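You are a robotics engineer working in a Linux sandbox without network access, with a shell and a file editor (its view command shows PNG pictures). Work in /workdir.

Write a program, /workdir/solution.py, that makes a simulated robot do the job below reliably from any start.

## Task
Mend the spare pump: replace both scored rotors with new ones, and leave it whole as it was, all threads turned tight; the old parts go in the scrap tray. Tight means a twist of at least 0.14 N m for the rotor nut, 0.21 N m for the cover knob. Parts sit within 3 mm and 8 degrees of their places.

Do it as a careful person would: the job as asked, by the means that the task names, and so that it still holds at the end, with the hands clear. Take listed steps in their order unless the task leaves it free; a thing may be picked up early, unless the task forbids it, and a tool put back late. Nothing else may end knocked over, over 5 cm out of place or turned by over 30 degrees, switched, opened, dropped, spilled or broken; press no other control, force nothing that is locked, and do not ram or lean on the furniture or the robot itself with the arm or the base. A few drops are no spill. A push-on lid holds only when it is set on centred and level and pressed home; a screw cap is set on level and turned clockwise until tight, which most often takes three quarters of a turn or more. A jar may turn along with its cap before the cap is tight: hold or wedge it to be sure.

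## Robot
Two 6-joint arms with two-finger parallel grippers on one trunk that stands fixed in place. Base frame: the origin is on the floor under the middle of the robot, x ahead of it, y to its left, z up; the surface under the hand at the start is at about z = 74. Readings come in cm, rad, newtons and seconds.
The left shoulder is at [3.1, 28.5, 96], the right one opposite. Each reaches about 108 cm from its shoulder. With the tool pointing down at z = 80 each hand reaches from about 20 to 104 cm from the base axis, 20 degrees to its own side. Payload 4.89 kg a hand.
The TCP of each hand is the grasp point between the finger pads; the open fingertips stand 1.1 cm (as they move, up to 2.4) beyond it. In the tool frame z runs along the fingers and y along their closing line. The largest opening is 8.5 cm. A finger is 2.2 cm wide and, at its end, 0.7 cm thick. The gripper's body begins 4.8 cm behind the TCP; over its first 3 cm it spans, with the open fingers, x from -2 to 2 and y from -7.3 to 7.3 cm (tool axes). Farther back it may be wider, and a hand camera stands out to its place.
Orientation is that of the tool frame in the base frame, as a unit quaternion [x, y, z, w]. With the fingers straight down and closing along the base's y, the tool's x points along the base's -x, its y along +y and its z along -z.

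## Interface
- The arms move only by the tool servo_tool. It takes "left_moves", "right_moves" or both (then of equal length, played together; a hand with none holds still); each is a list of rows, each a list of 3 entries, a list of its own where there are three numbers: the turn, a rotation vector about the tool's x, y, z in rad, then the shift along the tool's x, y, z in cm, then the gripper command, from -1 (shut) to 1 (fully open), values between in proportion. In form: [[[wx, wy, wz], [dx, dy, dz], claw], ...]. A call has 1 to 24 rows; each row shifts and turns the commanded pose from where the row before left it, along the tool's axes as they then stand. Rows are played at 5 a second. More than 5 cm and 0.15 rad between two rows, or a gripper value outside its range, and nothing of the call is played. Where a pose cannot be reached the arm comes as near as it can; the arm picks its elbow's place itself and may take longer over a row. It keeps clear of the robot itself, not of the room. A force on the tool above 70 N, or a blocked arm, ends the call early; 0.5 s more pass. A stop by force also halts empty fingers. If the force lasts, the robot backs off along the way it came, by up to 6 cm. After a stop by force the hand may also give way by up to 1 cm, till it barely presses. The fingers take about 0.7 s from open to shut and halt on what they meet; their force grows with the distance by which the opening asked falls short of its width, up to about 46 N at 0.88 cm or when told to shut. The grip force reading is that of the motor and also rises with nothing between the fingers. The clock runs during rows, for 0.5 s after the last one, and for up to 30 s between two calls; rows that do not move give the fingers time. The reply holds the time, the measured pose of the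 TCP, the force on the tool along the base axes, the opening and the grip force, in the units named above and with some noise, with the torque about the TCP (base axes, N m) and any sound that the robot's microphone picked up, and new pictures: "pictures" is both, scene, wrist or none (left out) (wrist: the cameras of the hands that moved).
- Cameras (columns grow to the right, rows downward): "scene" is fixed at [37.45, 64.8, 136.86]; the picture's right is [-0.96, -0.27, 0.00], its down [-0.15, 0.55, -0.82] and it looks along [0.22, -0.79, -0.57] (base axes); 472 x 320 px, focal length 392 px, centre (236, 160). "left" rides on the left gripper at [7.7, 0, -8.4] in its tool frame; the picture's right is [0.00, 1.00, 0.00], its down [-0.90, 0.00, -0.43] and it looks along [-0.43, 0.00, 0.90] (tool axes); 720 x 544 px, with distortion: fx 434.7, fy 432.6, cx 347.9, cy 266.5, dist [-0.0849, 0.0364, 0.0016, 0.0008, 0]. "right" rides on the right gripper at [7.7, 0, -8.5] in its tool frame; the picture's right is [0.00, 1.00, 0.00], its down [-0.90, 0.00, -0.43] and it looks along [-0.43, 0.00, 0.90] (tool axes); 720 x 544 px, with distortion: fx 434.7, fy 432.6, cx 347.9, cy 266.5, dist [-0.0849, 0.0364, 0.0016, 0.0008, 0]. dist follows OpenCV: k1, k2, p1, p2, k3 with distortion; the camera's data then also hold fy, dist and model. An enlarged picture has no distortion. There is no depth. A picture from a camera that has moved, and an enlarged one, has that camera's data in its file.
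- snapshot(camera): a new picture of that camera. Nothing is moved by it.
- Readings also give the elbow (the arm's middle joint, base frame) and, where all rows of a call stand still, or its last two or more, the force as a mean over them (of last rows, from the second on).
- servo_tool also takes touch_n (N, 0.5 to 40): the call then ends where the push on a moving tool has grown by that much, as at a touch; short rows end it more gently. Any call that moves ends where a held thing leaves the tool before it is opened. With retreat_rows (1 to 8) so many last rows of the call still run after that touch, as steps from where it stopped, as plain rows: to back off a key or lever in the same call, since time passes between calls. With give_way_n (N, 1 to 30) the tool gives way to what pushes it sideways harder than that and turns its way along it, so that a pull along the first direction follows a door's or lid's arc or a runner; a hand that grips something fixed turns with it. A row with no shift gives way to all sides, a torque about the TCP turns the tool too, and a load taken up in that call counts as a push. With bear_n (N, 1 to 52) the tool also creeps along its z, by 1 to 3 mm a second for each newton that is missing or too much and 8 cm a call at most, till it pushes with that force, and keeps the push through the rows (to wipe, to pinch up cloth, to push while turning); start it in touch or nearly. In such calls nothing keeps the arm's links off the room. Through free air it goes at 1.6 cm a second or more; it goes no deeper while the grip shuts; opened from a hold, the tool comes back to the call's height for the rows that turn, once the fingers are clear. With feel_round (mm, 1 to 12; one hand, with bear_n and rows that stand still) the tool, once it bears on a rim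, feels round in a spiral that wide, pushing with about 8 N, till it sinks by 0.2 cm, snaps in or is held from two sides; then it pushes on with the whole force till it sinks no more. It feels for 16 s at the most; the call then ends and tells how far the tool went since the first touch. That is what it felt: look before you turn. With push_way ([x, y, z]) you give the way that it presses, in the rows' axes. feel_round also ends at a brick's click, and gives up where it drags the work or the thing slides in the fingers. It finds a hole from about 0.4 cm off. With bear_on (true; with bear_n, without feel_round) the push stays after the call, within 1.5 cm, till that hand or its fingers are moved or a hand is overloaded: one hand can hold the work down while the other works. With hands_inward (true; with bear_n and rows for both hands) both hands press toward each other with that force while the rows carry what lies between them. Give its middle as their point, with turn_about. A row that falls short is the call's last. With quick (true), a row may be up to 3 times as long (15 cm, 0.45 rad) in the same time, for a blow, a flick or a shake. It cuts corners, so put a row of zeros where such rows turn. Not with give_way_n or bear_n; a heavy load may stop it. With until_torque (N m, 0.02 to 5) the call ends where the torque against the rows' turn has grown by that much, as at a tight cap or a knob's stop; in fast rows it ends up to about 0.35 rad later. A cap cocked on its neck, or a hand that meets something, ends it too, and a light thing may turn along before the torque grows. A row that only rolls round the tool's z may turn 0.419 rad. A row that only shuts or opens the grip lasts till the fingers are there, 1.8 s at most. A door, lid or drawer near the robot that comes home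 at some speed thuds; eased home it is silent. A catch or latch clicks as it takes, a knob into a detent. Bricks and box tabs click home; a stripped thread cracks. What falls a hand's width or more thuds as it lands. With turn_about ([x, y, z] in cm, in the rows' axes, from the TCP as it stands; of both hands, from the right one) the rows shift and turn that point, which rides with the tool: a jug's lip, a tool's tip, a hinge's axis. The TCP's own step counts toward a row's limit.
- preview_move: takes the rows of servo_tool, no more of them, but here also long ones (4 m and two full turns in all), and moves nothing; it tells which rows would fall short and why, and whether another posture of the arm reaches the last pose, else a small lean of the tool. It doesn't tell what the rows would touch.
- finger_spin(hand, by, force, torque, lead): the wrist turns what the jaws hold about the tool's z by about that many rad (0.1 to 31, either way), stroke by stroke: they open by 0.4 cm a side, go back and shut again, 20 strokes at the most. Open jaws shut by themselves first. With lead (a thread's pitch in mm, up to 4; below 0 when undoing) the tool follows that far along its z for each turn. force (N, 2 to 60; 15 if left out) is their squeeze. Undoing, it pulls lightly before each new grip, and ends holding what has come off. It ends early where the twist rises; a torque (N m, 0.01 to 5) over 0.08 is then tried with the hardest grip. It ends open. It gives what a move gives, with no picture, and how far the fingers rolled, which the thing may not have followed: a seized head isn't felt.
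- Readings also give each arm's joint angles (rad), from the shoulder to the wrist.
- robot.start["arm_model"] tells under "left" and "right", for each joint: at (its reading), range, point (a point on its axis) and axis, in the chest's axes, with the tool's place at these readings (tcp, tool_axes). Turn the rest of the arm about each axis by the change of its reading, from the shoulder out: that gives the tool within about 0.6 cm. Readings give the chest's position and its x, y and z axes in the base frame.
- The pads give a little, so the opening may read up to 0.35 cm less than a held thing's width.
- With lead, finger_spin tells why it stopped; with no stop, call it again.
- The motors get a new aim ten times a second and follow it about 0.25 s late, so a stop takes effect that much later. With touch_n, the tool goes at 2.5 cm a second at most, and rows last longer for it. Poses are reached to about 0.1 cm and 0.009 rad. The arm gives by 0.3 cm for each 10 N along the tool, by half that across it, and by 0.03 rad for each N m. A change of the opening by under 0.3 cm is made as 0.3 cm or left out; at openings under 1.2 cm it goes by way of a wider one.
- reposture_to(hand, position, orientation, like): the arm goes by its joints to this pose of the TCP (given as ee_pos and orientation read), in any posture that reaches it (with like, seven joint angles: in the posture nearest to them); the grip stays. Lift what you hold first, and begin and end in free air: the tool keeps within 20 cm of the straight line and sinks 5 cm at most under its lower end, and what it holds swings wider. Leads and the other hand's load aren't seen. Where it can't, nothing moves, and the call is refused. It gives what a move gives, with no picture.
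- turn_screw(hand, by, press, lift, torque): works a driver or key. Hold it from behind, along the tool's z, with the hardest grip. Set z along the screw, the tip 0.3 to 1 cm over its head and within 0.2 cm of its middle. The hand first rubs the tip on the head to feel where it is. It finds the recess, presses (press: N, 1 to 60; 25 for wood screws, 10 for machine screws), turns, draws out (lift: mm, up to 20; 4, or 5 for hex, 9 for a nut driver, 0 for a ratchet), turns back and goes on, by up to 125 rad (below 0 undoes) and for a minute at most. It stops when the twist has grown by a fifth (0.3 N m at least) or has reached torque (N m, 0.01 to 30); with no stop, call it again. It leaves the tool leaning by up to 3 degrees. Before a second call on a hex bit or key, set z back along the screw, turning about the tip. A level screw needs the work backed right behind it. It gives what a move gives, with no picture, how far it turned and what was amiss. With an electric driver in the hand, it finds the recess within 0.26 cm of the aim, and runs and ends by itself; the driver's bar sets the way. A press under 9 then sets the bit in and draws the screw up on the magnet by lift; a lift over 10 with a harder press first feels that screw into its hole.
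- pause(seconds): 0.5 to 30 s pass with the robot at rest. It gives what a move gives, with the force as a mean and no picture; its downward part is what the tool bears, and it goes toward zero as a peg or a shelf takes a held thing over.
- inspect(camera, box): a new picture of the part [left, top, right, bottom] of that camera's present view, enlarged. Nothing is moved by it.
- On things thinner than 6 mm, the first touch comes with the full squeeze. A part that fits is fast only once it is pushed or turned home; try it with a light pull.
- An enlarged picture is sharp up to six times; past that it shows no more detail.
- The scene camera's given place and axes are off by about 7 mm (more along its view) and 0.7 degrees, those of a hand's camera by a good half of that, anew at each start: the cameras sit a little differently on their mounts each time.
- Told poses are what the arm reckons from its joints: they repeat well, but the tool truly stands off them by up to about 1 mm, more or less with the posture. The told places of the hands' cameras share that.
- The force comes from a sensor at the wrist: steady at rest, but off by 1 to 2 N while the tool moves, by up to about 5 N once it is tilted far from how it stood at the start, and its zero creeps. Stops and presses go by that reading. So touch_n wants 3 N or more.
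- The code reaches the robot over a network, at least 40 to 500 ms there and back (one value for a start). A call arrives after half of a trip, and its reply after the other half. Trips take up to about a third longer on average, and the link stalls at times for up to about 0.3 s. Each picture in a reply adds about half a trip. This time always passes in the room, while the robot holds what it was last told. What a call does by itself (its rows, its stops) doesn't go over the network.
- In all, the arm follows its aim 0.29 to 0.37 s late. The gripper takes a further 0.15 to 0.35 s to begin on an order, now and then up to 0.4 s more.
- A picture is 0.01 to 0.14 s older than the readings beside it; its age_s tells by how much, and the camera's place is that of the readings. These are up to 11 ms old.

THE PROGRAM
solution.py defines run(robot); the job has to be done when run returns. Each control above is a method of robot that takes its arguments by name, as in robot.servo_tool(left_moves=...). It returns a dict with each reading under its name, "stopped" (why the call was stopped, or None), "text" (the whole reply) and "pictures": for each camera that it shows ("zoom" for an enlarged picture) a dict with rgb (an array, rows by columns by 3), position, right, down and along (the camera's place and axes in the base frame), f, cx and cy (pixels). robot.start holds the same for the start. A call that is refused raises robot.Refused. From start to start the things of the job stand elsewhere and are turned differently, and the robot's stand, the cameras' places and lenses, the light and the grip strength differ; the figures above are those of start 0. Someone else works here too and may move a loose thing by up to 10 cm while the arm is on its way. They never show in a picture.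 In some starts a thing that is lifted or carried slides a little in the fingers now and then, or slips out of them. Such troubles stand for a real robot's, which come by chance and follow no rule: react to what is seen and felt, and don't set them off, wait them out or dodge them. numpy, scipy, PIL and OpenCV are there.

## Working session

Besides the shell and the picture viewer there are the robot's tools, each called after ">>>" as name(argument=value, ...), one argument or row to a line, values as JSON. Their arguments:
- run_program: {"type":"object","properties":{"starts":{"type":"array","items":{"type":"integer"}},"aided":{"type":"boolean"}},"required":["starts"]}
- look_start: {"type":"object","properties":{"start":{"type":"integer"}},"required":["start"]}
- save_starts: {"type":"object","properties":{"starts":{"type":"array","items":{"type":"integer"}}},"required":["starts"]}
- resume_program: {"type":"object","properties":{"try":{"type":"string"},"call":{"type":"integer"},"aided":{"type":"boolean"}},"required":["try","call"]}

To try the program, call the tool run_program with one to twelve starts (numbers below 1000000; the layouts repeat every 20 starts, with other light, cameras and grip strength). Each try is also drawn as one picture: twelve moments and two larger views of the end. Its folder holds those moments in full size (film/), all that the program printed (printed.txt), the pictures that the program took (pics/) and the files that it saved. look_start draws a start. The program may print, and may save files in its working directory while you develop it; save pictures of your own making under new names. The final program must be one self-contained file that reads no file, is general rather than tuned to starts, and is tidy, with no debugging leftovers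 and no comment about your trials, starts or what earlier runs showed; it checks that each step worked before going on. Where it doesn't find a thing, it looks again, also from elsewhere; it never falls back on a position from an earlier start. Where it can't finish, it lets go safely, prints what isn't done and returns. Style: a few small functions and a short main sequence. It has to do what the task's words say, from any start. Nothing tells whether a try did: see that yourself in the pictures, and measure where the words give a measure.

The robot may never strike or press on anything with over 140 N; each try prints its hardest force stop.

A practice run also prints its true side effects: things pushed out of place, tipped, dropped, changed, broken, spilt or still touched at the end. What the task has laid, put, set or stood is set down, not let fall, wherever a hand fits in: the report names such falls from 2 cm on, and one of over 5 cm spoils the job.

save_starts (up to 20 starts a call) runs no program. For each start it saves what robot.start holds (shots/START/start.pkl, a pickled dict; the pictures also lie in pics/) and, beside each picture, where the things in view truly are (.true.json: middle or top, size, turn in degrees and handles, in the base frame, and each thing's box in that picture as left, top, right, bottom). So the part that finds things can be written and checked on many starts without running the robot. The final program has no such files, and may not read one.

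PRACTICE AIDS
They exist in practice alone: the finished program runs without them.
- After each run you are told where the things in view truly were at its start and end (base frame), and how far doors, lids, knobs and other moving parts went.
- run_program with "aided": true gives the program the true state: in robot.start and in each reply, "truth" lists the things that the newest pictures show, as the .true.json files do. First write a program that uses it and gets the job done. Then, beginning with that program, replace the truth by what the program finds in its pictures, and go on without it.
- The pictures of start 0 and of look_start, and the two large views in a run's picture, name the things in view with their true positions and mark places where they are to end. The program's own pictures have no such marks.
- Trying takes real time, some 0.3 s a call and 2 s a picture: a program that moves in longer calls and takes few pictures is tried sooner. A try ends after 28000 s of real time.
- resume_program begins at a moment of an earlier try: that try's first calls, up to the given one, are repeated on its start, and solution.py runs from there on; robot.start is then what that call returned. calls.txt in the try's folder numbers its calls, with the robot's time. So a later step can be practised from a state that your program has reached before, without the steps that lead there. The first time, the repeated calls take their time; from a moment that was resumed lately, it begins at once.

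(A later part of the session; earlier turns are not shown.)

```bash
cd /workdir && wc -l prog.py dev.py && sed -n 1,480p prog.py
```

```text
  942 prog.py
   89 dev.py
 1031 total
"""Mends the spare pump: opens it, swaps both rotors and closes it again.

Lengths are in cm. A pose is a 4 x 4 matrix. A part's own frame lies in the middle of its foot, with y the line
along which the jaws best close on it; the pump's lies on the table under its middle, with x toward the left stud.
"""
from dataclasses import dataclass
from itertools import combinations, groupby, product

import cv2
import numpy as np
from numpy.linalg import inv, norm
from scipy.optimize import least_squares, minimize
from scipy.spatial.transform import Rotation

TABLE = 74.0                 # the table's height, until a hand has measured it
CRUISE = 19.5                # height of the TCP over the table at which an empty hand clears everything
STUD, SHAFT = 6.8, 2.25      # distances from the pump's middle
STROKE = 5.8                 # the turn that a wrist makes in one go
PLAY = 1.5                   # how much wider than a part the jaws open
LEANS = -0.96, 0.62          # how far a hand can lean close to the table
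LIKELY, SURE = 0.42, 0.55    # matches of a part's outline with pictures
LEVEL, FREE = np.eye(6)[[0, 1, 5]], np.eye(6)
AROUND = np.arange(24) * np.pi / 12


class Mishap(Exception):
    """Something went wrong that another go may mend."""


# ---------------------------------------------------------------- poses and shapes

def frame(at=(0, 0, 0), turn=(0, 0, 0)):
    pose = np.eye(4)
    pose[:3, :3], pose[:3, 3] = Rotation.from_rotvec(turn).as_matrix(), at
    return pose


def tool(at, yaw=0.0, lean=0.0):
    """Fingers down. At yaw 0 they close along y and the camera is on the robot's side; lean lowers it."""
    return frame(at, (0, 0, yaw)) @ frame(turn=(0, np.pi - lean, 0))


def carried(pose, points):
    return np.asarray(points) @ pose[:3, :3].T + pose[:3, 3]


def turned(pose, turn, about=(0, 0, 0)):
    pivot = carried(pose, about)
    return frame(pivot, turn) @ frame(-pivot) @ pose


def raised(pose, by):
    return frame((0, 0, by)) @ pose


def rotvec(pose):
    return Rotation.from_matrix(pose[:3, :3]).as_rotvec()


def yaw_of(pose):
    return np.arctan2(-pose[0, 1], pose[1, 1])


def tilt_of(pose):
    return np.arccos(np.clip(pose[2, 2], -1, 1))


def apart(a, b):
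    return norm(a[:2, 3] - b[:2, 3])


def wrap(angle, period=2 * np.pi):
    return (angle + period / 2) % period - period / 2


def unit(vectors):
    return vectors / (norm(vectors, axis=-1, keepdims=True) + 1e-9)


def straight(start, goal, step):
    shift, turn = goal[:3, 3] - start[:3, 3], rotvec(goal @ inv(start))
    count = int(max(norm(shift) / step, norm(turn) / 0.14)) + 2
    return [frame(t * shift) @ turned(start, t * turn) for t in np.linspace(0, 1, count)]


def oblong(x, y, corner):
    return [(i * (x - corner), j * (y - corner), corner) for i in (-1, 1) for j in (-1, 1)]


def silhouette(size, pixels):
    return cv2.fillConvexPoly(np.zeros(size, np.uint8), cv2.convexHull(np.int32(np.round(pixels))), 1)


class Prism:
    """The hull of some circles (x, y, radius), from one height to another: solid, or a hole."""

    def __init__(self, circles, low, high, solid=True):
        angles = np.radians(np.arange(0, 360, 10))
        points = np.vstack([np.c_[x + r * np.cos(angles), y + r * np.sin(angles)] for x, y, r in circles])
        corners = cv2.convexHull(points.astype(np.float32))[:, 0]
        sides = np.roll(corners, -1, 0) - corners
        ends = np.r_[0, np.cumsum(norm(sides, axis=1))]
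        spots = np.arange(0.05, ends[-1], max(0.15, ends[-1] / 120))
        side = np.searchsorted(ends, spots) - 1
        self.step, self.along = spots[1] - spots[0], unit(sides)[side]
        self.rim = corners[side] + self.along * (spots - ends[side])[:, None]
        outward = unit(sides) @ [[0, -1], [1, 0]]
        self.normals = np.r_[np.insert(outward, 2, 0, 1), [[0, 0, 1], [0, 0, -1]]]
        self.bounds = np.r_[(outward * corners).sum(1), high, -low] - 0.02
        self.points = np.vstack([np.insert(self.rim, 2, z, 1) for z in (low, high)])
        self.low, self.high, self.solid = low, high, solid

    def edges(self, eye):
        """Points on both rims and on the flanks' outline, with the way that the edge runs at each."""
        sight = self.rim - eye[:2]
        facing = sight[:, 0] * self.along[:, 1] > sight[:, 1] * self.along[:, 0]
        flanks = [(x, y, z) for x, y in self.rim[(facing != np.roll(facing, 1)) & self.solid]
                  for z in np.arange(self.low + 0.1, self.high, self.step)]
        ways = np.r_[np.insert(np.r_[self.along, self.along], 2, 0, 1), np.tile([0, 0, 1], (len(flanks), 1))]
        return np.r_[self.points, np.reshape(flanks, (-1, 3))], ways * self.step

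    def hides(self, points, eye):
        rate = (eye - points) @ self.normals.T + 1e-9
        crossing = (self.bounds - points @ self.normals.T) / rate
        return np.where(rate < 0, crossing, 0).max(1) < np.where(rate > 0, crossing, 1).min(1)


@dataclass(eq=False)
class Kind:
    name: str
    colour: str
    shape: list
    tilts: tuple = (0,)      # in which it can lie on a table
    width: float = 0         # where it is gripped,
    ledge: float = 0         # and the height under which the fingertips must not go
    pitch: float = 0         # of its thread; the parts that have one are round
    tight: float = 0         # N m

    def __post_init__(self):
        self.points = np.vstack([prism.points for prism in self.shape])
        self.top = self.points[:, 2].max()
        self.middle = np.array([0, 0, self.top / 2])
        self.size = norm(self.points - self.middle, axis=1).max()
        self.reach = 1 + 0.4 * self.size
        self.rests = [frame(turn=(0, 0, yaw)) @ frame(turn=(0, tilt, 0)) for tilt in self.tilts for yaw in
                      np.radians(np.arange(0, 360 if 0 < tilt < np.pi else 1 if self.pitch else 180, 7.5))]

    def outline(self, eye):
        points, ways = map(np.vstack, zip(*(prism.edges(eye) for prism in self.shape)))
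        seen = ~np.any([prism.hides(points, eye) for prism in self.shape if prism.solid], 0)
        return points[seen], ways[seen]

    def bottom(self, pose):
        return carried(pose, self.points)[:, 2].min()

    def resting(self, at, turn):
        """The pose with this turn in which the part's middle is over a point and its lowest spot level with it."""
        pose = turn @ frame(-self.middle)
        return raised(frame(at) @ pose, -self.bottom(pose))


PLATE = [(x, 0, 4.3) for x in (SHAFT, -SHAFT)] + [(x, 0, 1.1) for x in (STUD, -STUD)]
LOBES = [Prism([(0, 1.57, 1.55)], 0, 2.4), Prism([(0, -1.57, 1.55)], 0, 2.4), Prism([(0, 0, 1.25)], 0, 2.4),
         Prism([(0, 0, 1.25)], 2.4, 3.6), Prism(oblong(0.45, 0.6, 0.01), 0, 3.6, False)]
OLD = Kind("scored rotor", "brown", LOBES, (0, np.pi / 2, np.pi), 2.5, 2.4)
NEW = Kind("new rotor", "steel", LOBES, (0, np.pi / 2, np.pi), 2.5, 2.4)
KNOB = Kind("cover knob", "black", [Prism([(0, 0, 1.44)], 3, 4.5), Prism([(0, 0, 0.8)], 0, 3),
                                    Prism([(0, 0, 0.44)], 0, 4.5, False)], (0, 1.36, np.pi), 2.9, 2.9, 0.125, 0.21)
NUT = Kind("rotor nut", "brass", [Prism([(0, 0, 1.09)], 0, 1.3), Prism([(0, 0, 0.44)], 0, 1.3, False)],
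           (0, np.pi / 2), 2.2, 0.05, 0.1, 0.14)
COVER = Kind("cover", "steel", [Prism(PLATE, 0, 0.5), Prism(oblong(4.05, 1.9, 0.5), 0.5, 2.95)]
             + [Prism([(x, 0, 0.53)], 0, 0.5, False) for x in (STUD, -STUD)], (0,), 3.8, 0.8)
TRAY = Kind("scrap tray", "red", [Prism(oblong(7.5, 8.5, 1), 0, 3), Prism(oblong(6.9, 7.9, 0.6), 0.4, 3, False)])
PUMP = Kind("pump", "steel", [Prism(oblong(9, 5.5, 0.1), 0, 0.4), Prism(oblong(7, 4.5, 0.1), 0, 4.3),
                              Prism(PLATE, 4.3, 7.8), Prism(oblong(1.3, 6.7, 0.1), 5.3, 7.8)]
            + [Prism([(x, 0, 3.2)], 5.3, 7.8, False) for x in (SHAFT, -SHAFT)]
            + [Prism([(x, 0, 0.4)], 5.3, 10) for x in (STUD, SHAFT, -SHAFT, -STUD)])


@dataclass(eq=False)
class Part:
    kind: Kind
    seat: np.ndarray = None  # its place, in the pump's frame
    pose: np.ndarray = None  # where it was last seen or put
    seated: bool = False     # known to be in its place


class Relief:
    """The height of whatever stands at each spot of the table."""
    CELL = 0.2
    SPOTS = np.dstack(np.meshgrid(np.arange(30, 111, CELL), np.arange(-55, 55, CELL)))

    def __init__(self, ground, parts=()):
        self.heights, self.widened = np.float32(ground + 0 * self.SPOTS[..., 0]), {}
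        for part in parts:
            for prism in (prism for prism in part.kind.shape if prism.solid or prism.low):
                points = carried(part.pose, prism.points)
                inside = silhouette(self.heights.shape, self.cells(points)) > 0
                self.heights[inside] = self.heights[inside].clip(points[:, 2].max()) if prism.solid else points[0, 2]
        self.points = np.dstack([self.SPOTS, self.heights])

    def cells(self, points):
        return np.int32((points[:, :2] - self.SPOTS[0, 0]) / self.CELL + 0.5).clip(0, np.r_[self.heights.T.shape] - 1)

    def depth(self, points, margin):
        """How far the deepest of some points lies under the top of what is within a margin round it."""
        if margin not in self.widened:
            disc = cv2.getStructuringElement(cv2.MORPH_ELLIPSE, (2 * round(margin / self.CELL) + 1,) * 2)
            self.widened[margin] = cv2.dilate(self.heights, disc)
        return (self.widened[margin].T[*self.cells(points).T] - points[:, 2]).max()


# ---------------------------------------------------------------- seeing

def edge_strength(slopes, way):
    """From 0 to 1: how plainly an edge runs this way."""
    x, y = way[..., 0], way[..., 1]
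    across = slopes[..., 0] * y * y - 2 * slopes[..., 1] * x * y + slopes[..., 2] * x * x
    lengthwise = slopes[..., 0] + slopes[..., 2] - across
    excess = (np.sqrt(across.clip(0)) - np.sqrt(lengthwise.clip(0))).clip(0)
    return excess / (excess + 0.03)


class View:
    """A hand camera's picture: its colours, its edges and where it was taken from."""

    def __init__(self, picture, mount):
        self.lens = np.array([[picture["f"], 0, picture["cx"]], [0, picture["fy"], picture["cy"]], [0, 0, 1]])
        self.told = np.r_[np.transpose([picture[k] for k in ("right", "down", "along", "position")]), [[0, 0, 0, 1]]]
        self.pose, self.grained = self.told @ mount, {}
        rgb = cv2.undistort(np.float32(picture["rgb"]), self.lens, np.array(picture["dist"]))
        dy, dx = np.gradient(cv2.GaussianBlur(np.log(rgb + 30), None, 1.0), axis=(0, 1))
        self.slopes = np.dstack([(dx * dx).mean(2), (dx * dy).mean(2), (dy * dy).mean(2)])
        r, g, b = np.log(cv2.GaussianBlur(rgb, None, 1.5) + 10).transpose(2, 0, 1)
        rosy, yellow, light = (tone - np.median(tone[b - r > 0.3]) for tone in (r - g, g - b, (r + g + b) / 3))
        grey = (rosy + yellow > 0.3) & (rosy + yellow < 0.8)
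        self.colours = dict(table=rosy + yellow < 0.3, black=grey & (light < -0.1), steel=grey & (light > -0.1),
                            red=rosy > 0.8, brass=(rosy < 0.8) & (yellow > 0.85),
                            brown=(rosy < 0.8) & (yellow < 0.85) & (rosy + yellow > 0.8))

    def project(self, points):
        rays = carried(inv(self.pose), points) @ self.lens.T
        return rays[..., :2] / rays[..., 2:].clip(0.1)

    def shows(self, colour, points):
        return cv2.remap(np.uint8(self.colours[colour]), np.float32(self.project(points)), None, cv2.INTER_NEAREST) > 0

    def shares(self, kind, pose):
        """How much of a part's colour there is within its outline, and how much round it."""
        mask = np.uint8(self.colours[kind.colour])
        inside = np.max([silhouette(mask.shape, self.project(carried(pose, one.points))) for one in kind.shape], 0)
        return cv2.mean(mask, inside)[0], cv2.mean(mask, cv2.dilate(inside, np.ones((21, 21))) - inside)[0]

    def edge_maps(self, grain):
        """Coarse maps of the edges, one for each of twelve ways."""
        if grain not in self.grained:
            maps = (edge_strength(self.slopes, np.float32([np.cos(a), np.sin(a)])) for a in AROUND[:12])
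            maps = (cv2.dilate(one, np.ones((grain, grain)))[::grain, ::grain] for one in maps)
            self.grained[grain] = np.array([cv2.GaussianBlur(one, None, 1.2) for one in maps])
        return self.grained[grain]

    def outline(self, kind, pose):
        return kind.outline(carried(inv(pose), self.pose[:3, 3]))

    def trace(self, pose, outline):
        """The pixels of an outline, the way that it runs at each, and their shares of its length."""
        pixels = self.project(carried(pose, outline[0]))
        ways = self.project(carried(pose, outline[0] + outline[1])) - pixels
        return pixels, unit(ways), norm(ways, axis=1) / (norm(ways, axis=1).sum() + 1e-9)

    def match(self, pose, outline):
        pixels, ways, shares = self.trace(pose, outline)
        return edge_strength(cv2.remap(self.slopes, np.float32([pixels]), None, cv2.INTER_CUBIC)[0], ways) @ shares

    def votes(self, kind, guesses, shifts, slack):
        """For each guess, a rough match after each of the shifts."""
        middle = carried(guesses[0], kind.middle)
        grain = max(1, int(slack / 1.5 * self.lens[0, 0] / norm(middle - self.pose[:3, 3])))
        steps = np.int32(np.round((self.project(middle + shifts) - self.project(middle)) / grain)).clip(-60, 60)
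        n = np.abs(steps).max()
        maps = np.pad(self.edge_maps(grain), ((0, 0), (2 * n, 2 * n), (2 * n, 2 * n)))
        for pose in guesses:
            pixels, ways, shares = self.trace(pose, self.outline(kind, pose))
            bins = np.int32(np.round(np.arctan2(ways[:, 1], ways[:, 0]) * 12 / np.pi)) % 12
            corners = np.int32(np.round(pixels / grain + n)).clip(0, np.r_[maps.shape[:0:-1]] - 2 * n - 1)
            windows = np.lib.stride_tricks.sliding_window_view(maps, (2 * n + 1,) * 2, (1, 2))
            yield np.tensordot(np.float32(shares), windows[bins, corners[:, 1], corners[:, 0]], 1).T[*(steps + n).T]


def slide(views, kind, guesses, reach, slack, axes):
    """Shifts each guess, by up to reach, to where its outline fits the pictures best; the best come first."""
    span = np.linspace(-reach, reach, 2 * int(1.5 * reach / slack) + 1)
    shifts = np.stack(np.meshgrid(span, span, span[::2] if axes is FREE else 0), -1).reshape(-1, 3)
    tallies = map(sum, zip(*(view.votes(kind, guesses, shifts, slack) for view in views)))
    found = [(votes.max(), frame(shifts[votes.argmax()]) @ pose) for votes, pose in zip(tallies, guesses)]
    return [pose for _, pose in sorted(found, key=lambda one: -one[0])]


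def refine(views, kind, pose, axes):
    """The best match near a pose, and its pose."""
    outlines = [view.outline(kind, pose) for view in views]

    def moved(amounts):
        shift, turn = np.split(amounts @ axes, 2)
        return frame(shift) @ turned(pose, turn / kind.size, kind.middle)

    def mismatch(amounts):
        pose = moved(amounts)
        return 0.01 * amounts @ amounts - np.mean([view.match(pose, one) for view, one in zip(views, outlines)])

    first = 0.06 * np.eye(len(axes) + 1, len(axes), -1)
    best = minimize(mismatch, first[0], method="Nelder-Mead", options=dict(initial_simplex=first, xatol=0.002))
    return -best.fun, moved(best.x)


def fit(views, kind, guesses, reach, axes=LEVEL):
    """The match and pose of a part that lies about as one of the guesses has it."""
    nudges = np.unique(np.array(list(product((-1, 0, 1), repeat=3))) * axes.sum(0)[3:], axis=0)
    for turn in (0.13, 0.065, 0.025) if axes is FREE else (0.06, 0.02):
        guesses = slide(views, kind, guesses, reach, turn * kind.size, axes)[:len(axes) ** 2 // 2]
        guesses = [turned(pose, 0.7 * turn * nudge, kind.middle) for pose in guesses for nudge in nudges]
        reach = 2 * turn * kind.size
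    guesses = slide(views, kind, guesses, reach, 0.01 * kind.size, axes)[:3]
    return max((refine(views, kind, pose, axes) for pose in guesses), key=lambda one: one[0])


def patches(views, kind, relief):
    """Spots of the relief over which all pictures show a patch of a part's colour and about its size."""
    mask = np.uint8(np.all([view.shows(kind.colour, relief.points + kind.middle) for view in views], 0))
    mask = cv2.morphologyEx(mask, cv2.MORPH_OPEN, np.ones((3, 3)))
    if len(views) > 1 and kind.colour == PUMP.colour:
        tile = int(1.5 * kind.reach / relief.CELL)
        mask[::tile] = mask[:, ::tile] = 0
    _, _, boxes, middles = cv2.connectedComponentsWithStats(mask)
    return [relief.points[round(row), round(column)] for (column, row), area in zip(middles, boxes[:, -1])
            if 0.15 < area * (relief.CELL / kind.size) ** 2 < 5]


def recognise(views, kind, spots, twins):
    """The best match of a part at one of these spots, and its pose; it takes several views to see it askew."""
    rounds, axes, best = [kind.rests], LEVEL, (LIKELY, None)
    if len(views) > 1:
        tumbles = Rotation.random(300 if kind.pitch else 1500, 1).as_rotvec()
        rounds, axes = [kind.rests, [frame(turn=turn) for turn in tumbles]], FREE
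    for turns, spot in product(rounds, spots):
        match, pose = fit(views, kind, [kind.resting(spot, turn) for turn in turns], kind.reach, axes)
        inside, around = np.mean([view.shares(kind, pose) for view in views], 0)
        if axes is LEVEL:
            match -= (around > 0.25) + 0.2 * (tilt_of(pose) > 0.1) * (inside < 0.65)
        if match > best[0] and inside > 0.4 and all(apart(pose, twin) > 2 for twin in twins):
            best = match, pose
        if best[0] > SURE and axes is FREE:
            break
    return best


def settled(kind, pose, table):
    """The pose as seen, but quite upright and right on the table where it is nearly so."""
    if tilt_of(pose) < 0.08:
        pose = frame(carried(pose, kind.middle), (0, 0, yaw_of(pose))) @ frame(-kind.middle)
    height = kind.bottom(pose) - table
    return raised(pose, -height) if height < 0.22 else pose


# ---------------------------------------------------------------- moving

def fingertips(opening):
    """How far the fingers stand out beyond the TCP."""
    return 2.4 - (opening / 2 - 0.65) ** 2 / 10


def hand_points(opening):
    """Points on the outside of the fingers, the gripper, the camera and the wrist, in the tool's frame."""
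    half, tip = opening / 2, fingertips(opening)
    quarter = (1.1, half + 0.7, tip), (0, half + 0.7, tip), (1.1, half, tip), (1.1, half + 1.3, -0.5), \
        (1.5, half / 2 + 3.7, -3), (2, half / 4 + 6, -5), (2, 3, -4.8), (4, 3, -10), (4.5, 2, -17), (5, 2, -24)
    points = [(i * x, j * y, z) for x, y, z in quarter for i in (-1, 1) for j in (-1, 1)]
    return np.array(points + [(x, y, z) for x, z in ((5.5, -6.5), (9.5, -7.5)) for y in (-2.2, 0, 2.2)])


class Hand:
    SCATTER = np.diag([0.05] * 3 + [0.003] * 3) ** 2   # of the measured pose round the commanded one

    def __init__(self, robot, side):
        self.robot, self.side, self.reply = robot, side, robot.start
        self.sign = 1 if side == "left" else -1
        self.shoulder = np.add(robot.start["chest position"], robot.start["arm_model"][side]["point"][0])
        self.aim, self.opening = self.pose, 8.5        # as commanded,
        self.doubt = self.SCATTER                      # and how well that pose is known
        self.mount = np.eye(4)                         # how the camera sits off its told place
        self.pump = frame((0, 0, TABLE))               # the pump's pose as this arm reckons it
        self.part = self.hold = None                   # what it carries, and its pose in the tool's frame

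    def read(self, name):
        return np.array(self.reply[f"{self.side}_{name}"])

    @property
    def pose(self):
        return frame(self.read("ee_pos"), Rotation.from_quat(self.read("orientation")).as_rotvec())

    @property
    def table(self):
        return self.pump[2, 3]

    def heading(self, pose):
        """The yaw at which the wrist is in the middle of its range, with the tool at this place."""
        x, y, _ = pose[:3, 3] - self.shoulder
        return np.arctan2(y, x) + self.sign * np.arctan2(13.5, np.hypot(x, y))

    def wrist(self, pose):
        return wrap(yaw_of(pose) - self.heading(pose))

    def over(self, pose):
        return raised(pose, max(0, self.table + CRUISE - pose[2, 3]))

    def stretch(self, pose):
        """Above 0 where the arm can't get over a pose of the tool."""
        wrist = carried(self.over(pose), (0, 0, -24.2))
        return max(norm(wrist - self.shoulder) - 91, -self.sign * wrist[1] - 20)

    def lookout(self, point):
        """The pose straight over a point, or as near to that as the arm gets."""
        pose = tool((*point[:2], self.table))
        while self.stretch(pose) > 0:
            pose = frame(unit((self.shoulder - pose[:3, 3]) * (1, 1, 0))) @ pose
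        return pose

    def load(self):
        """Points on the hand and on what it holds, in the tool's frame."""
        return np.r_[hand_points(self.read("finger_gap")), carried(self.hold, self.part.kind.points)]

    def row(self, pose):
        step = inv(self.aim) @ pose
        turn, shift = rotvec(step).round(4), step[:3, 3].round(2)
        if abs(turn[2]) > 0.149:
            turn[:2] = shift[:2] = 0
        drift = np.block([[np.eye(3), np.cross(np.eye(3), self.aim[:3, :3] @ shift).T], [np.eye(3, 6, 3)]])
        self.aim, self.doubt = self.aim @ frame(shift, turn), drift @ self.doubt @ drift.T
        return [turn.tolist(), shift.tolist(), float(self.opening / 4.25 - 1)]

    def play(self, poses, **options):
        """Moves through the poses; tells whether it got to the last."""
        for first in range(0, len(poses), 24):
            start, rows = self.aim, [self.row(pose) for pose in poses[first:first + 24]]
            self.reply = self.robot.servo_tool(**{f"{self.side}_moves": rows}, **options)
            why = self.reply["stopped"] or ("out of reach" if "out of reach" in self.reply["text"] else "")
            if "as was asked" in why:
                way = unit(self.aim[:3, 3] - start[:3, 3])
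                self.aim = frame(way * (way @ (self.pose - self.aim)[:3, 3])) @ self.aim
                self.doubt = self.doubt + self.SCATTER
            elif why or "bear_n" in options:
                self.aim, self.doubt = self.pose, 100 * self.SCATTER
            if self.part and ("left the tool" in why or self.read("finger_gap") < 1.5):
                lost, self.part = self.part, None
                lost.pose = self.pose @ self.hold
                raise Mishap(f"the {lost.kind.name} slipped out of the fingers")
            if why and not options:
                raise Mishap(f"the {self.side} arm was stopped: {why}")
            if why:
                return False
        return True

    def line(self, start, goal, step):
        """Poses from one to another; a wide turn is made first, upright and the way round that the wrist can."""
        roll, upright = self.wrist(goal) - self.wrist(start), tool(start[:3, 3], yaw_of(start))
        if abs(roll) < 0.6:
            return straight(start, goal, step)
        rolls = [turned(upright, (0, 0, by)) for by in np.linspace(0, roll, int(abs(roll) / 0.41) + 2)]
        return straight(start, upright, step) + rolls[1:-1] + straight(rolls[-1], goal, step)

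    def go(self, *goals, step=4.5):
        """Moves through free air, and corrects the aim by where the hand ends up (a Kalman step)."""
        lines = [self.line(*ends, step)[1:] for ends in zip((self.aim,) + goals, goals)]
        self.play(sum(lines, []) + [goals[-1]])
        gain = self.doubt @ inv(self.doubt + self.SCATTER)
        shift, turn = np.split(gain @ np.r_[(self.pose - self.aim)[:3, 3], rotvec(self.pose @ inv(self.aim))], 2)
        self.aim, self.doubt = frame(shift) @ turned(self.aim, turn), self.doubt - gain @ self.doubt + self.SCATTER / 99

    def fly(self, goal):
        """Goes up, then across to a pose, or to over it if it is low."""
```

```bash
cd /workdir && sed -n 480,1000p prog.py
```

```text
        """Goes up, then across to a pose, or to over it if it is low."""
        self.go(self.over(self.aim), self.over(goal))

    def lower(self, goal, force, before=0.0, beyond=0.0):
        """Comes down to a pose till it touches, gently from before it to beyond it; gives the height left over it."""
        if self.aim[2, 3] > goal[2, 3] + 6:
            self.go(raised(goal, 5))
        near = raised(goal, min(before, self.aim[2, 3] - goal[2, 3]))
        self.play(straight(self.aim, near, 0.5)[1:] + straight(near, raised(goal, -beyond), 0.18)[1:], touch_n=force)
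        return self.pose[2, 3] - goal[2, 3]

    def jaws(self, opening):
        self.opening = min(8.5, opening)
        self.play([self.aim], pictures="none")
        return self.read("finger_gap")

    def let_go(self):
        """Opens and draws back upward."""
        self.part = None
        self.jaws(self.read("finger_gap") + PLAY)
        self.go(raised(self.aim, 3), self.over(raised(self.aim, 3)), step=3)

    def look(self, pose=None):
        if pose is not None:
            self.opening = 8.5
            self.fly(pose)
        return View(self.robot.snapshot(camera=self.side)["pictures"][self.side], self.mount)


# ---------------------------------------------------------------- the bench

class Bench:
    """Both hands and what is known of the things on the table."""

    def __init__(self, robot):
        self.hands = [Hand(robot, "left"), Hand(robot, "right")]
        self.knobs = [Part(KNOB, frame((x, 0, 8.3))) for x in (STUD, -STUD)]
        self.cover = Part(COVER, frame((0, 0, 7.8)))
        self.nuts = [Part(NUT, frame((x, 0, 8.9))) for x in (SHAFT, -SHAFT)]
        self.old = [Part(OLD, frame((x, 0, 5.3))) for x in (SHAFT, -SHAFT)]
        self.new, self.tray = [Part(NEW), Part(NEW)], Part(TRAY)
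        self.parts = [self.tray] + self.new + self.old + self.nuts + [self.cover] + self.knobs
        self.clutter = 0     # the height that is assumed for all else that lies about

    def use(self, hand):
        """Sends the other hand out of this one's way."""
        for other in self.hands:
            if other is not hand and other.sign * other.aim[1, 3] < 34:
                other.fly(tool((52, other.sign * 36, TABLE + 30)))
        return hand

    def nearest(self, *poses):
        return min(self.hands, key=lambda hand: max(hand.stretch(tool(pose[:3, 3])) for pose in poses))

    def reaching(self, pose, hand):
        """This hand, unless only the other one gets there."""
        return self.use(hand if hand.stretch(tool(pose[:3, 3])) < 0 else self.nearest(pose))

    def others(self, but):
        return [part for part in self.parts if part is not but and part.pose is not None]

    def relief(self, hand, but=None):
        return Relief(hand.table + self.clutter, [Part(PUMP, pose=hand.pump)] + self.others(but))

    def survey(self, aside):
        return [self.use(hand).look(tool((x, hand.sign * (y + aside), TABLE + z), 0, lean)) for hand in self.hands
                for x, y, z, lean in ((55, 16, 34, -0.35), (73, 21, 34, -0.35), (74, 4, 31, 0))]

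    def spot(self, hand, views, part, lead=None):
        """The match and pose of a part in some pictures, taken together."""
        spots = patches(views, part.kind, self.relief(hand, part))
        if lead is not None:
            spots += [] if part.seat is None else [(hand.pump @ part.seat)[:3, 3]]
            spots = sorted(spots, key=lambda spot: apart(frame(spot), lead))[:12]
        return recognise(views, part.kind, spots, [one.pose for one in self.others(part) if one.kind is part.kind])

    def leads(self, views, part):
        """Where each of these pictures shows something like a part; the likeliest place comes first."""
        found = sorted((self.spot(self.hands[0], [view], part) for view in views), key=lambda one: -one[0])
        return [pose for _, pose in found if pose is not None]

    def find(self, hand, part):
        """Makes sure how a part lies: by a look from above, else from three sides, else all over the table."""
        if part.seated:
            part.pose = self.use(hand).pump @ part.seat
            return
        leads, tried = [part.pose], []
        for aside in 0, 5, -4, 9, -8, 2, 7:
            leads = [lead for lead in leads if lead is not None and all(apart(lead, one) > 5 for one in tried)]
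            if not leads:
                leads = self.leads(self.survey(aside), part)
                continue
            hand, tried = self.reaching(leads[0], hand), tried + leads[:1]
            views = [hand.look(hand.lookout(carried(leads[0], part.kind.middle)))]
            match, pose = self.spot(hand, views, part)
            leads.insert(1, pose)
            if match < SURE or tilt_of(pose) > 0.1:
                views += [hand.look(turned(hand.aim, (0, 0, by))) for by in (-1.6, 3.2)]
                match, pose = self.spot(hand, views, part, leads[0])
            if pose is not None:
                part.pose = settled(part.kind, pose, hand.table)
                return
        raise Mishap(f"the {part.kind.name} isn't to be seen")

    def free_spot(self, part, hands, room):
        """A clear place on the table near the pump, not behind it, which these hands can reach."""
        relief, pump = self.relief(hands[0], part), hands[0].pump[:3, 3]
        clear = cv2.distanceTransform(np.uint8(relief.heights < pump[2] + 0.2), cv2.DIST_L2, 5).ravel() * relief.CELL
        spots, wished = relief.points.reshape(-1, 3), pump + (-12, 7 * sum(hand.sign for hand in hands), 0)
        cost = (norm(spots - wished, axis=1) + 20 * (room - clear).clip(0)
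                + 5 * (spots[:, 0] - pump[0]).clip(0) + 2 * (48 - spots[:, 0]).clip(0))
        return next(at for at in spots[np.argsort(cost)] if all(hand.stretch(tool(at)) < -3 for hand in hands))


def find_pump(views):
    """The pump's rough pose: where two black patches lie as far apart as the studs and look like its knobs."""
    found = []
    for view in views:
        knobs = [fit([view], KNOB, [frame(at)], 2.5) for at in patches([view], KNOB, Relief(TABLE + 8.3))]
        for (one, a), (other, b) in combinations(sorted(knobs, key=lambda knob: knob[1][1, 3]), 2):
            if min(one, other) > LIKELY and abs(apart(a, b) - 2 * STUD) < 1:
                x, y, _ = (b - a)[:3, 3]
                found.append((one + other, frame(np.r_[(a + b)[:2, 3] / 2, TABLE], (0, 0, np.arctan2(y, x)))))
    return max(found, key=lambda one: one[0])[1] if found else None


def calibrate(hand, pump):
    """Looks at the knobs from several sides and works out how the camera sits and where the pump is."""
    seats, top = [frame((hand.sign * x, 0, 8.3)) for x in (STUD, -STUD)], (0, 0, KNOB.top)
    both = hand.look(tool(pump[:3, 3] + (-1, 0, 23)))
    shots = [(both, seat) for seat in seats]
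    for yaw, lean, away in (0, 0.5, 8), (-2, 0, 11), (-2, 0, 4), (0, 0, 4), (2, 0, 4), (2, 0, 11):
        hand.go(tool(carried(pump @ seats[0], top), yaw, lean) @ frame((0, 0, -away)))
        shots.append((hand.look(), seats[0]))

    def pump_at(x):
        return frame(x[6:9], (0, 0, x[9]))

    def misses(x):
        for view, _ in shots:
            view.pose = view.told @ frame(x[:3], x[3:6])
        expected = [view.project(carried(pump_at(x) @ seat, top)) for view, seat in shots]
        return np.r_[np.ravel(expected) - np.ravel(seen), x[:3], 50 * x[3:6]]

    x = np.r_[np.zeros(6), pump[:3, 3], yaw_of(pump)]
    for reach in 2.5, 0.5, 0.2:
        seen = [view.project(carried(fit([view], KNOB, [pump_at(x) @ seat], reach)[1], top)) for view, seat in shots]
        x = least_squares(misses, x, loss="soft_l1").x
        worst = np.abs(misses(x)[:-6]).max()
    if worst > 2.5:
        raise Mishap(f"the {hand.side} camera's views of the knobs don't agree")
    hand.mount, hand.pump = frame(x[:3], x[3:6]), pump_at(x)


# ---------------------------------------------------------------- taking and putting

def grasp(part, yaw=0.0, lean=0.0):
    """The tool's pose for gripping a part as it lies, and the width that the jaws will find."""
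    kind, tipped = part.kind, tilt_of(part.pose) > 0.8
    by_lobes = tipped and kind.shape is LOBES
    pose = tool(carried(part.pose, (0, 0, 1.5 if by_lobes else (kind.ledge + kind.top) / 2)), yaw, lean)
    width = np.ptp(carried(inv(pose) @ part.pose, kind.points)[:, 1]) if by_lobes else kind.width
    floor = kind.bottom(part.pose) if tipped else carried(part.pose, (0, 0, kind.ledge))[2]
    pose = pose @ frame((0, 0, 0.8))
    pose = raised(pose, max(0, floor + 0.2 + 1.1 * abs(np.sin(lean)) - pose[2, 3]))
    return pose @ frame((0, 0, -fingertips(width))), width


def righting(kind, hold):
    """The lean that brings a held part nearest to upright, and the tilt that is left; scrap may lie anyhow."""
    lean = 0 if kind is OLD else np.arctan2(-hold[0, 2], -hold[2, 2])
    return np.clip(lean, *LEANS), abs(lean - np.clip(lean, *LEANS))


def awkwardness(hand, relief, pose, points):
    """How ill a pose suits the arm, and how close it brings these points of the tool to other things."""
    depths = np.clip([relief.depth(carried(pose, points), margin) for margin in (0.2, 0.8, 1.8)], 0, 1)
    wrist = abs(hand.wrist(pose))
    return depths @ (40, 5, 1.5) + 20 * max(0, hand.stretch(pose)) + 0.3 * wrist + 50 * max(0, wrist - 2.5)


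def best_grasp(bench, hand, part):
    """The grasp that closes squarely on a part, has room, and lets it be stood upright."""
    kind, relief = part.kind, bench.relief(hand, part)
    any_side = kind.pitch or (kind.shape is LOBES and tilt_of(part.pose) < 0.8)
    square = np.arctan2(part.pose[1, 2], part.pose[0, 2]) if any_side else yaw_of(part.pose)

    def cost(choice):
        pose, width = choice
        hold = inv(pose) @ part.pose
        skew = hold[1, 2] ** 2 + (0 if any_side else hold[1, 0] ** 2)
        return (awkwardness(hand, relief, pose, hand_points(width + PLAY)) + 100 * skew
                + 20 * righting(kind, hold)[1] + 3 * (np.pi - tilt_of(pose)))

    return min((grasp(part, square + by, lean) for by in AROUND for lean in (*LEANS, -0.6, -0.3, 0, 0.3)), key=cost)


def grip(hand, part, pose, width):
    """Brings the open jaws round a part, centres them on it by a close look unless it is seated, and shuts them."""
    hand.opening = min(8.5, width + PLAY)
    hand.fly(pose)
    if hand.lower(pose, 8) > 0.4:
        raise Mishap(f"something is in the way of the fingers at the {part.kind.name}")
    if not part.seated:
        match, seen = fit([hand.look()], part.kind, [part.pose], 1)
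        if match < 0.3:
            raise Mishap(f"the {part.kind.name} isn't between the fingers")
        hand.go(seen @ inv(part.pose) @ pose)
        part.pose = seen
    if abs(hand.jaws(0) - width) > 0.4:
        raise Mishap(f"the fingers missed the {part.kind.name}")


def pick(bench, hand, part):
    """Takes hold of a part where it was last seen, and unscrews it if it is on its thread."""
    kind = part.kind
    if kind.pitch and apart(part.pose, hand.pump @ part.seat) < 0.5 and tilt_of(part.pose) < 0.2:
        unscrew(hand, part)
    else:
        grip(hand, part, *best_grasp(bench, hand, part))
    hold = inv(hand.pose) @ part.pose
    hand.part, hand.hold, part.seated = part, frame((0, -carried(hold, kind.middle)[1], 0)) @ hold, False


def carry(bench, hand, goal):
    """Takes the held part to over a pose of the tool, no higher than it must, and turns it away from the pump."""
    relief, points = bench.relief(hand, hand.part), hand.load()
    inward = apart(goal, hand.pump) < apart(hand.aim, hand.pump)
    route = hand.line(hand.aim, goal, 2.5) if inward else hand.line(goal, hand.aim, 2.5)[::-1]
    needs = [pose[2, 3] + relief.depth(carried(pose, points), 1.8) + 1.2 for pose in route]
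    needs = np.ceil(np.maximum(needs[1:], needs[:-1]))
    levels = np.minimum(np.maximum.accumulate(needs), np.maximum.accumulate(needs[::-1])[::-1])
    for level, leg in groupby(zip(levels, route[1:]), key=lambda one: one[0]):
        hand.go(raised(hand.aim, level - hand.aim[2, 3]), step=1.2)
        hand.play([raised(pose, level - pose[2, 3]) for _, pose in leg])
    hand.go(hand.aim)


def set_down(bench, hand, spots):
    """Sets the held part down, as upright as can be, on whichever of these spots leaves the hand most room."""
    part, relief, points = hand.part, bench.relief(hand, hand.part), hand.load()
    pose = tool((0, 0, 0), 0, righting(part.kind, hand.hold)[0])
    pose = frame(-np.r_[carried(pose @ hand.hold, part.kind.middle)[:2], carried(pose, points)[:, 2].min()]) @ pose
    goal = min((frame(spot, (0, 0, yaw_of(hand.aim) + by)) @ pose for spot in spots for by in AROUND),
               key=lambda goal: awkwardness(hand, relief, goal, points) + 4 * abs(goal[0, 2])
               + 0.4 * abs(hand.wrist(goal) - hand.wrist(hand.aim)))
    carry(bench, hand, goal)
    hand.lower(goal, 4, 0.6, 1.5)
    part.pose = hand.pose @ hand.hold
    hand.let_go()


def park(bench, hand, *takers):
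    """Sets the held part down on a free spot which some other hands reach too."""
    kind = hand.part.kind
    room = max(6, kind.size + 2) + 3 * abs(righting(kind, hand.hold)[0])
    set_down(bench, hand, [bench.free_spot(hand.part, [hand, *takers], room)])


def fetch(bench, hand, part):
    """Ends with a part held upright in this hand, wherever and however it lay."""
    for _ in range(8):
        bench.find(hand, part)
        taker = bench.reaching(part.pose, hand)
        pick(bench, taker, part)
        if taker is hand and (part.kind is OLD or hand.hold[2, 2] < -0.999):
            return
        park(bench, taker, hand)
    raise Mishap(f"the {part.kind.name} can't be stood upright")


# ---------------------------------------------------------------- threads

def wound(hand, part, way):
    """The grasp on a threaded part from which a whole stroke can be made, clockwise if way is 1."""
    return grasp(part, hand.heading(part.pose) + way * STROKE / 2)[0]


def stroke(hand, part, way, **options):
    """Grips and makes one stroke along the thread; tells whether it got to its end."""
    lead, hand.opening = part.kind.pitch / 2 / np.pi, 0
    part.pose = raised(part.pose, -way * STROKE * lead)
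    turns = np.linspace(0, way * STROKE, 16)
    return hand.play([hand.aim @ frame((0, 0, turn * lead), (0, 0, turn)) for turn in turns], **options)


def wind_back(hand, part, way):
    hand.opening = part.kind.width + 1
    hand.go(hand.aim, wound(hand, part, way))


def comes_off(hand):
    """Pulls lightly at the gripped part; tells whether it follows."""
    height = hand.pose[2, 3]
    hand.play([raised(hand.aim, 0.28)] * 2)
    return hand.pose[2, 3] - height > 0.17


def unscrew(hand, part):
    seat = hand.pump @ part.seat
    part.pose = raised(seat, np.clip(part.pose[2, 3] - seat[2, 3], 0, 1.6))
    grip(hand, part, wound(hand, part, -1), part.kind.width)
    for _ in range(12):
        stroke(hand, part, -1)
        if comes_off(hand):
            part.pose = raised(part.pose, 0.28)
            return
        wind_back(hand, part, -1)
    raise Mishap(f"the {part.kind.name} doesn't come off")


def tighten(hand, part):
    """Turns a part that has run down its thread on, bit by bit, till the twist is well over what is asked."""
    most = 0
    for _ in range(3):
        wind_back(hand, part, 0.3)
        slack = hand.read("ft_torque")[2]
        hand.jaws(0)
        for _ in range(16):
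            hand.play([hand.aim @ frame(turn=(0, 0, 0.06))] * 3)
            most = max(most, hand.read("ft_torque")[2] - slack)
            if most > 1.45 * part.kind.tight:
                return
        if most > 1.2 * part.kind.tight:
            return
    raise Mishap(f"the {part.kind.name} doesn't get tight")


def screw_on(hand, part, seat):
    """Runs the held part, which rests on its stud, down the thread and tightens it."""
    part.pose = raised(seat, 0.75)
    stroke(hand, part, 1, until_torque=0.1)
    if comes_off(hand):
        raise Mishap(f"the {part.kind.name}'s thread didn't catch")
    hand.part = None
    for strokes in range(2, 13):
        wind_back(hand, part, 1)
        if not stroke(hand, part, 1, until_torque=0.1):
            break
    if not 4 < strokes < 12:
        raise Mishap(f"the {part.kind.name} doesn't run down its thread as it should")
    part.pose = seat
    tighten(hand, part)


# ---------------------------------------------------------------- the steps

def get_bearings(bench, _):
    """Finds the pump, the new rotors, the tray and whatever else lies about."""
    for aside in 0, 5, -4:
        views = bench.survey(aside)
        pump = find_pump(views)
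        if pump is not None:
            break
    else:
        raise Mishap("the pump isn't to be seen")
    for hand in bench.hands[::-1]:
        calibrate(bench.use(hand), pump)
    for part in bench.knobs + [bench.cover] + bench.nuts + bench.old:
        part.pose, part.seated = hand.pump @ part.seat, True
    for part in [bench.tray] + bench.new:
        part.pose = next(iter(bench.leads(views, part)), None)
        if part.pose is None:
            bench.find(hand, part)
    known = cv2.dilate(np.uint8(bench.relief(hand).heights > hand.table + 0.2), np.ones((41, 41)))
    bare = np.any([view.shows("table", Relief(TABLE).points) for view in views], 0)
    bench.clutter = 3 * ~(bare | (known > 0))


def take_off(bench, part):
    """Takes a part off the pump and sees that it has come to lie on the table."""
    hand = bench.nearest(bench.hands[0].pump @ part.seat)
    for _ in range(4):
        bench.find(hand, part)
        if part.kind.bottom(part.pose) < hand.table + 0.3:
            return
        taker = bench.reaching(part.pose, hand)
        pick(bench, taker, part)
        park(bench, taker, hand)
    raise Mishap(f"the {part.kind.name} doesn't stay on the table")


def note_shafts(bench, _):
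    """Reads off the old rotors how the shafts are turned."""
    hand = bench.use(bench.nearest(bench.tray.pose))
    for old, new in zip(bench.old, bench.new):
        seat = hand.pump @ old.seat
        match, seen = fit([hand.look(tool(seat[:3, 3]))], OLD, [seat @ turn for turn in OLD.rests[:24]], 0.3)
        if match < LIKELY:
            raise Mishap("a scored rotor isn't to be seen on its shaft")
        old.seat = new.seat = turned(old.seat, (0, 0, yaw_of(seen) - yaw_of(seat)))
        old.pose = hand.pump @ old.seat


def scrap(bench, part):
    """Lays an old rotor in the tray and sees that it is there."""
    hand, tray = bench.nearest(bench.tray.pose), bench.tray
    bench.find(hand, tray)
    fetch(bench, hand, part)
    set_down(bench, hand, [carried(tray.pose, (0, y, 0.4)) for y in (3.8, -3.8)])
    bench.find(hand, tray)
    bench.find(hand, part)
    if (np.abs(carried(inv(tray.pose) @ part.pose, OLD.points)) > (7.4, 8.4, 5)).any():
        raise Mishap("the scored rotor isn't in the tray")


def put_on(bench, part):
    """Brings a part to its seat, feels that it goes home, and screws it tight if it has a thread."""
    kind, seat = part.kind, bench.hands[0].pump @ part.seat
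    hand = bench.nearest(seat, part.pose) if kind is NEW else bench.nearest(seat)
    fetch(bench, hand, part)
    seat = hand.pump @ part.seat
    wrist = STROKE / 2 if kind.pitch else wrap(hand.wrist(seat @ inv(hand.hold)), np.pi)
    goal = tool((0, 0, 0), hand.heading(seat) + wrist)
    goal = frame(seat[:3, 3] + (0, 0, 0.75 if kind.pitch else 0) - carried(goal, hand.hold[:3, 3])) @ goal
    carry(bench, hand, goal)
    if hand.lower(goal, 4, 1.3, 0.6) > 0.4:
        hand.play([hand.aim] * 5, bear_n=10, feel_round=4)
        if hand.pose[2, 3] > goal[2, 3] + 0.4:
            raise Mishap(f"the {kind.name} doesn't go on")
    if kind.pitch:
        screw_on(hand, part, seat)
    part.pose, part.seated = seat, True
    hand.let_go()


def draw_back(bench):
    """Sets down whatever is held and takes the hands up."""
    for hand in bench.hands:
        if hand.part:
            park(bench, hand)
        elif hand.aim[2, 3] < hand.table + CRUISE - 1:
            hand.let_go()


def persist(bench, step, part=None):
    """Tries a step till it works, each time from how things then are; tells whether it did."""
    for _ in range(8):
        try:
            draw_back(bench)
            step(bench, part)
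            return True
        except (Mishap, bench.hands[0].robot.Refused) as mishap:
            print(f"Mishap: {mishap}.")
            if part:
                part.seated = False
    return False


def hands_clear(bench, _):
    bench.use(None)


def run(robot):
    bench = Bench(robot)
    steps = ([(get_bearings, None)] + [(take_off, part) for part in bench.knobs + [bench.cover] + bench.nuts]
             + [(note_shafts, None)] + [(scrap, part) for part in bench.old]
             + [(put_on, part) for part in bench.new + bench.nuts + [bench.cover] + bench.knobs])
    while steps and persist(bench, *steps[0]):
        steps.pop(0)
    persist(bench, hands_clear)
    for step, part in steps:
        print("Not done:", step.__name__.replace("_", " "), f"({part.kind.name})" if part else "")
```

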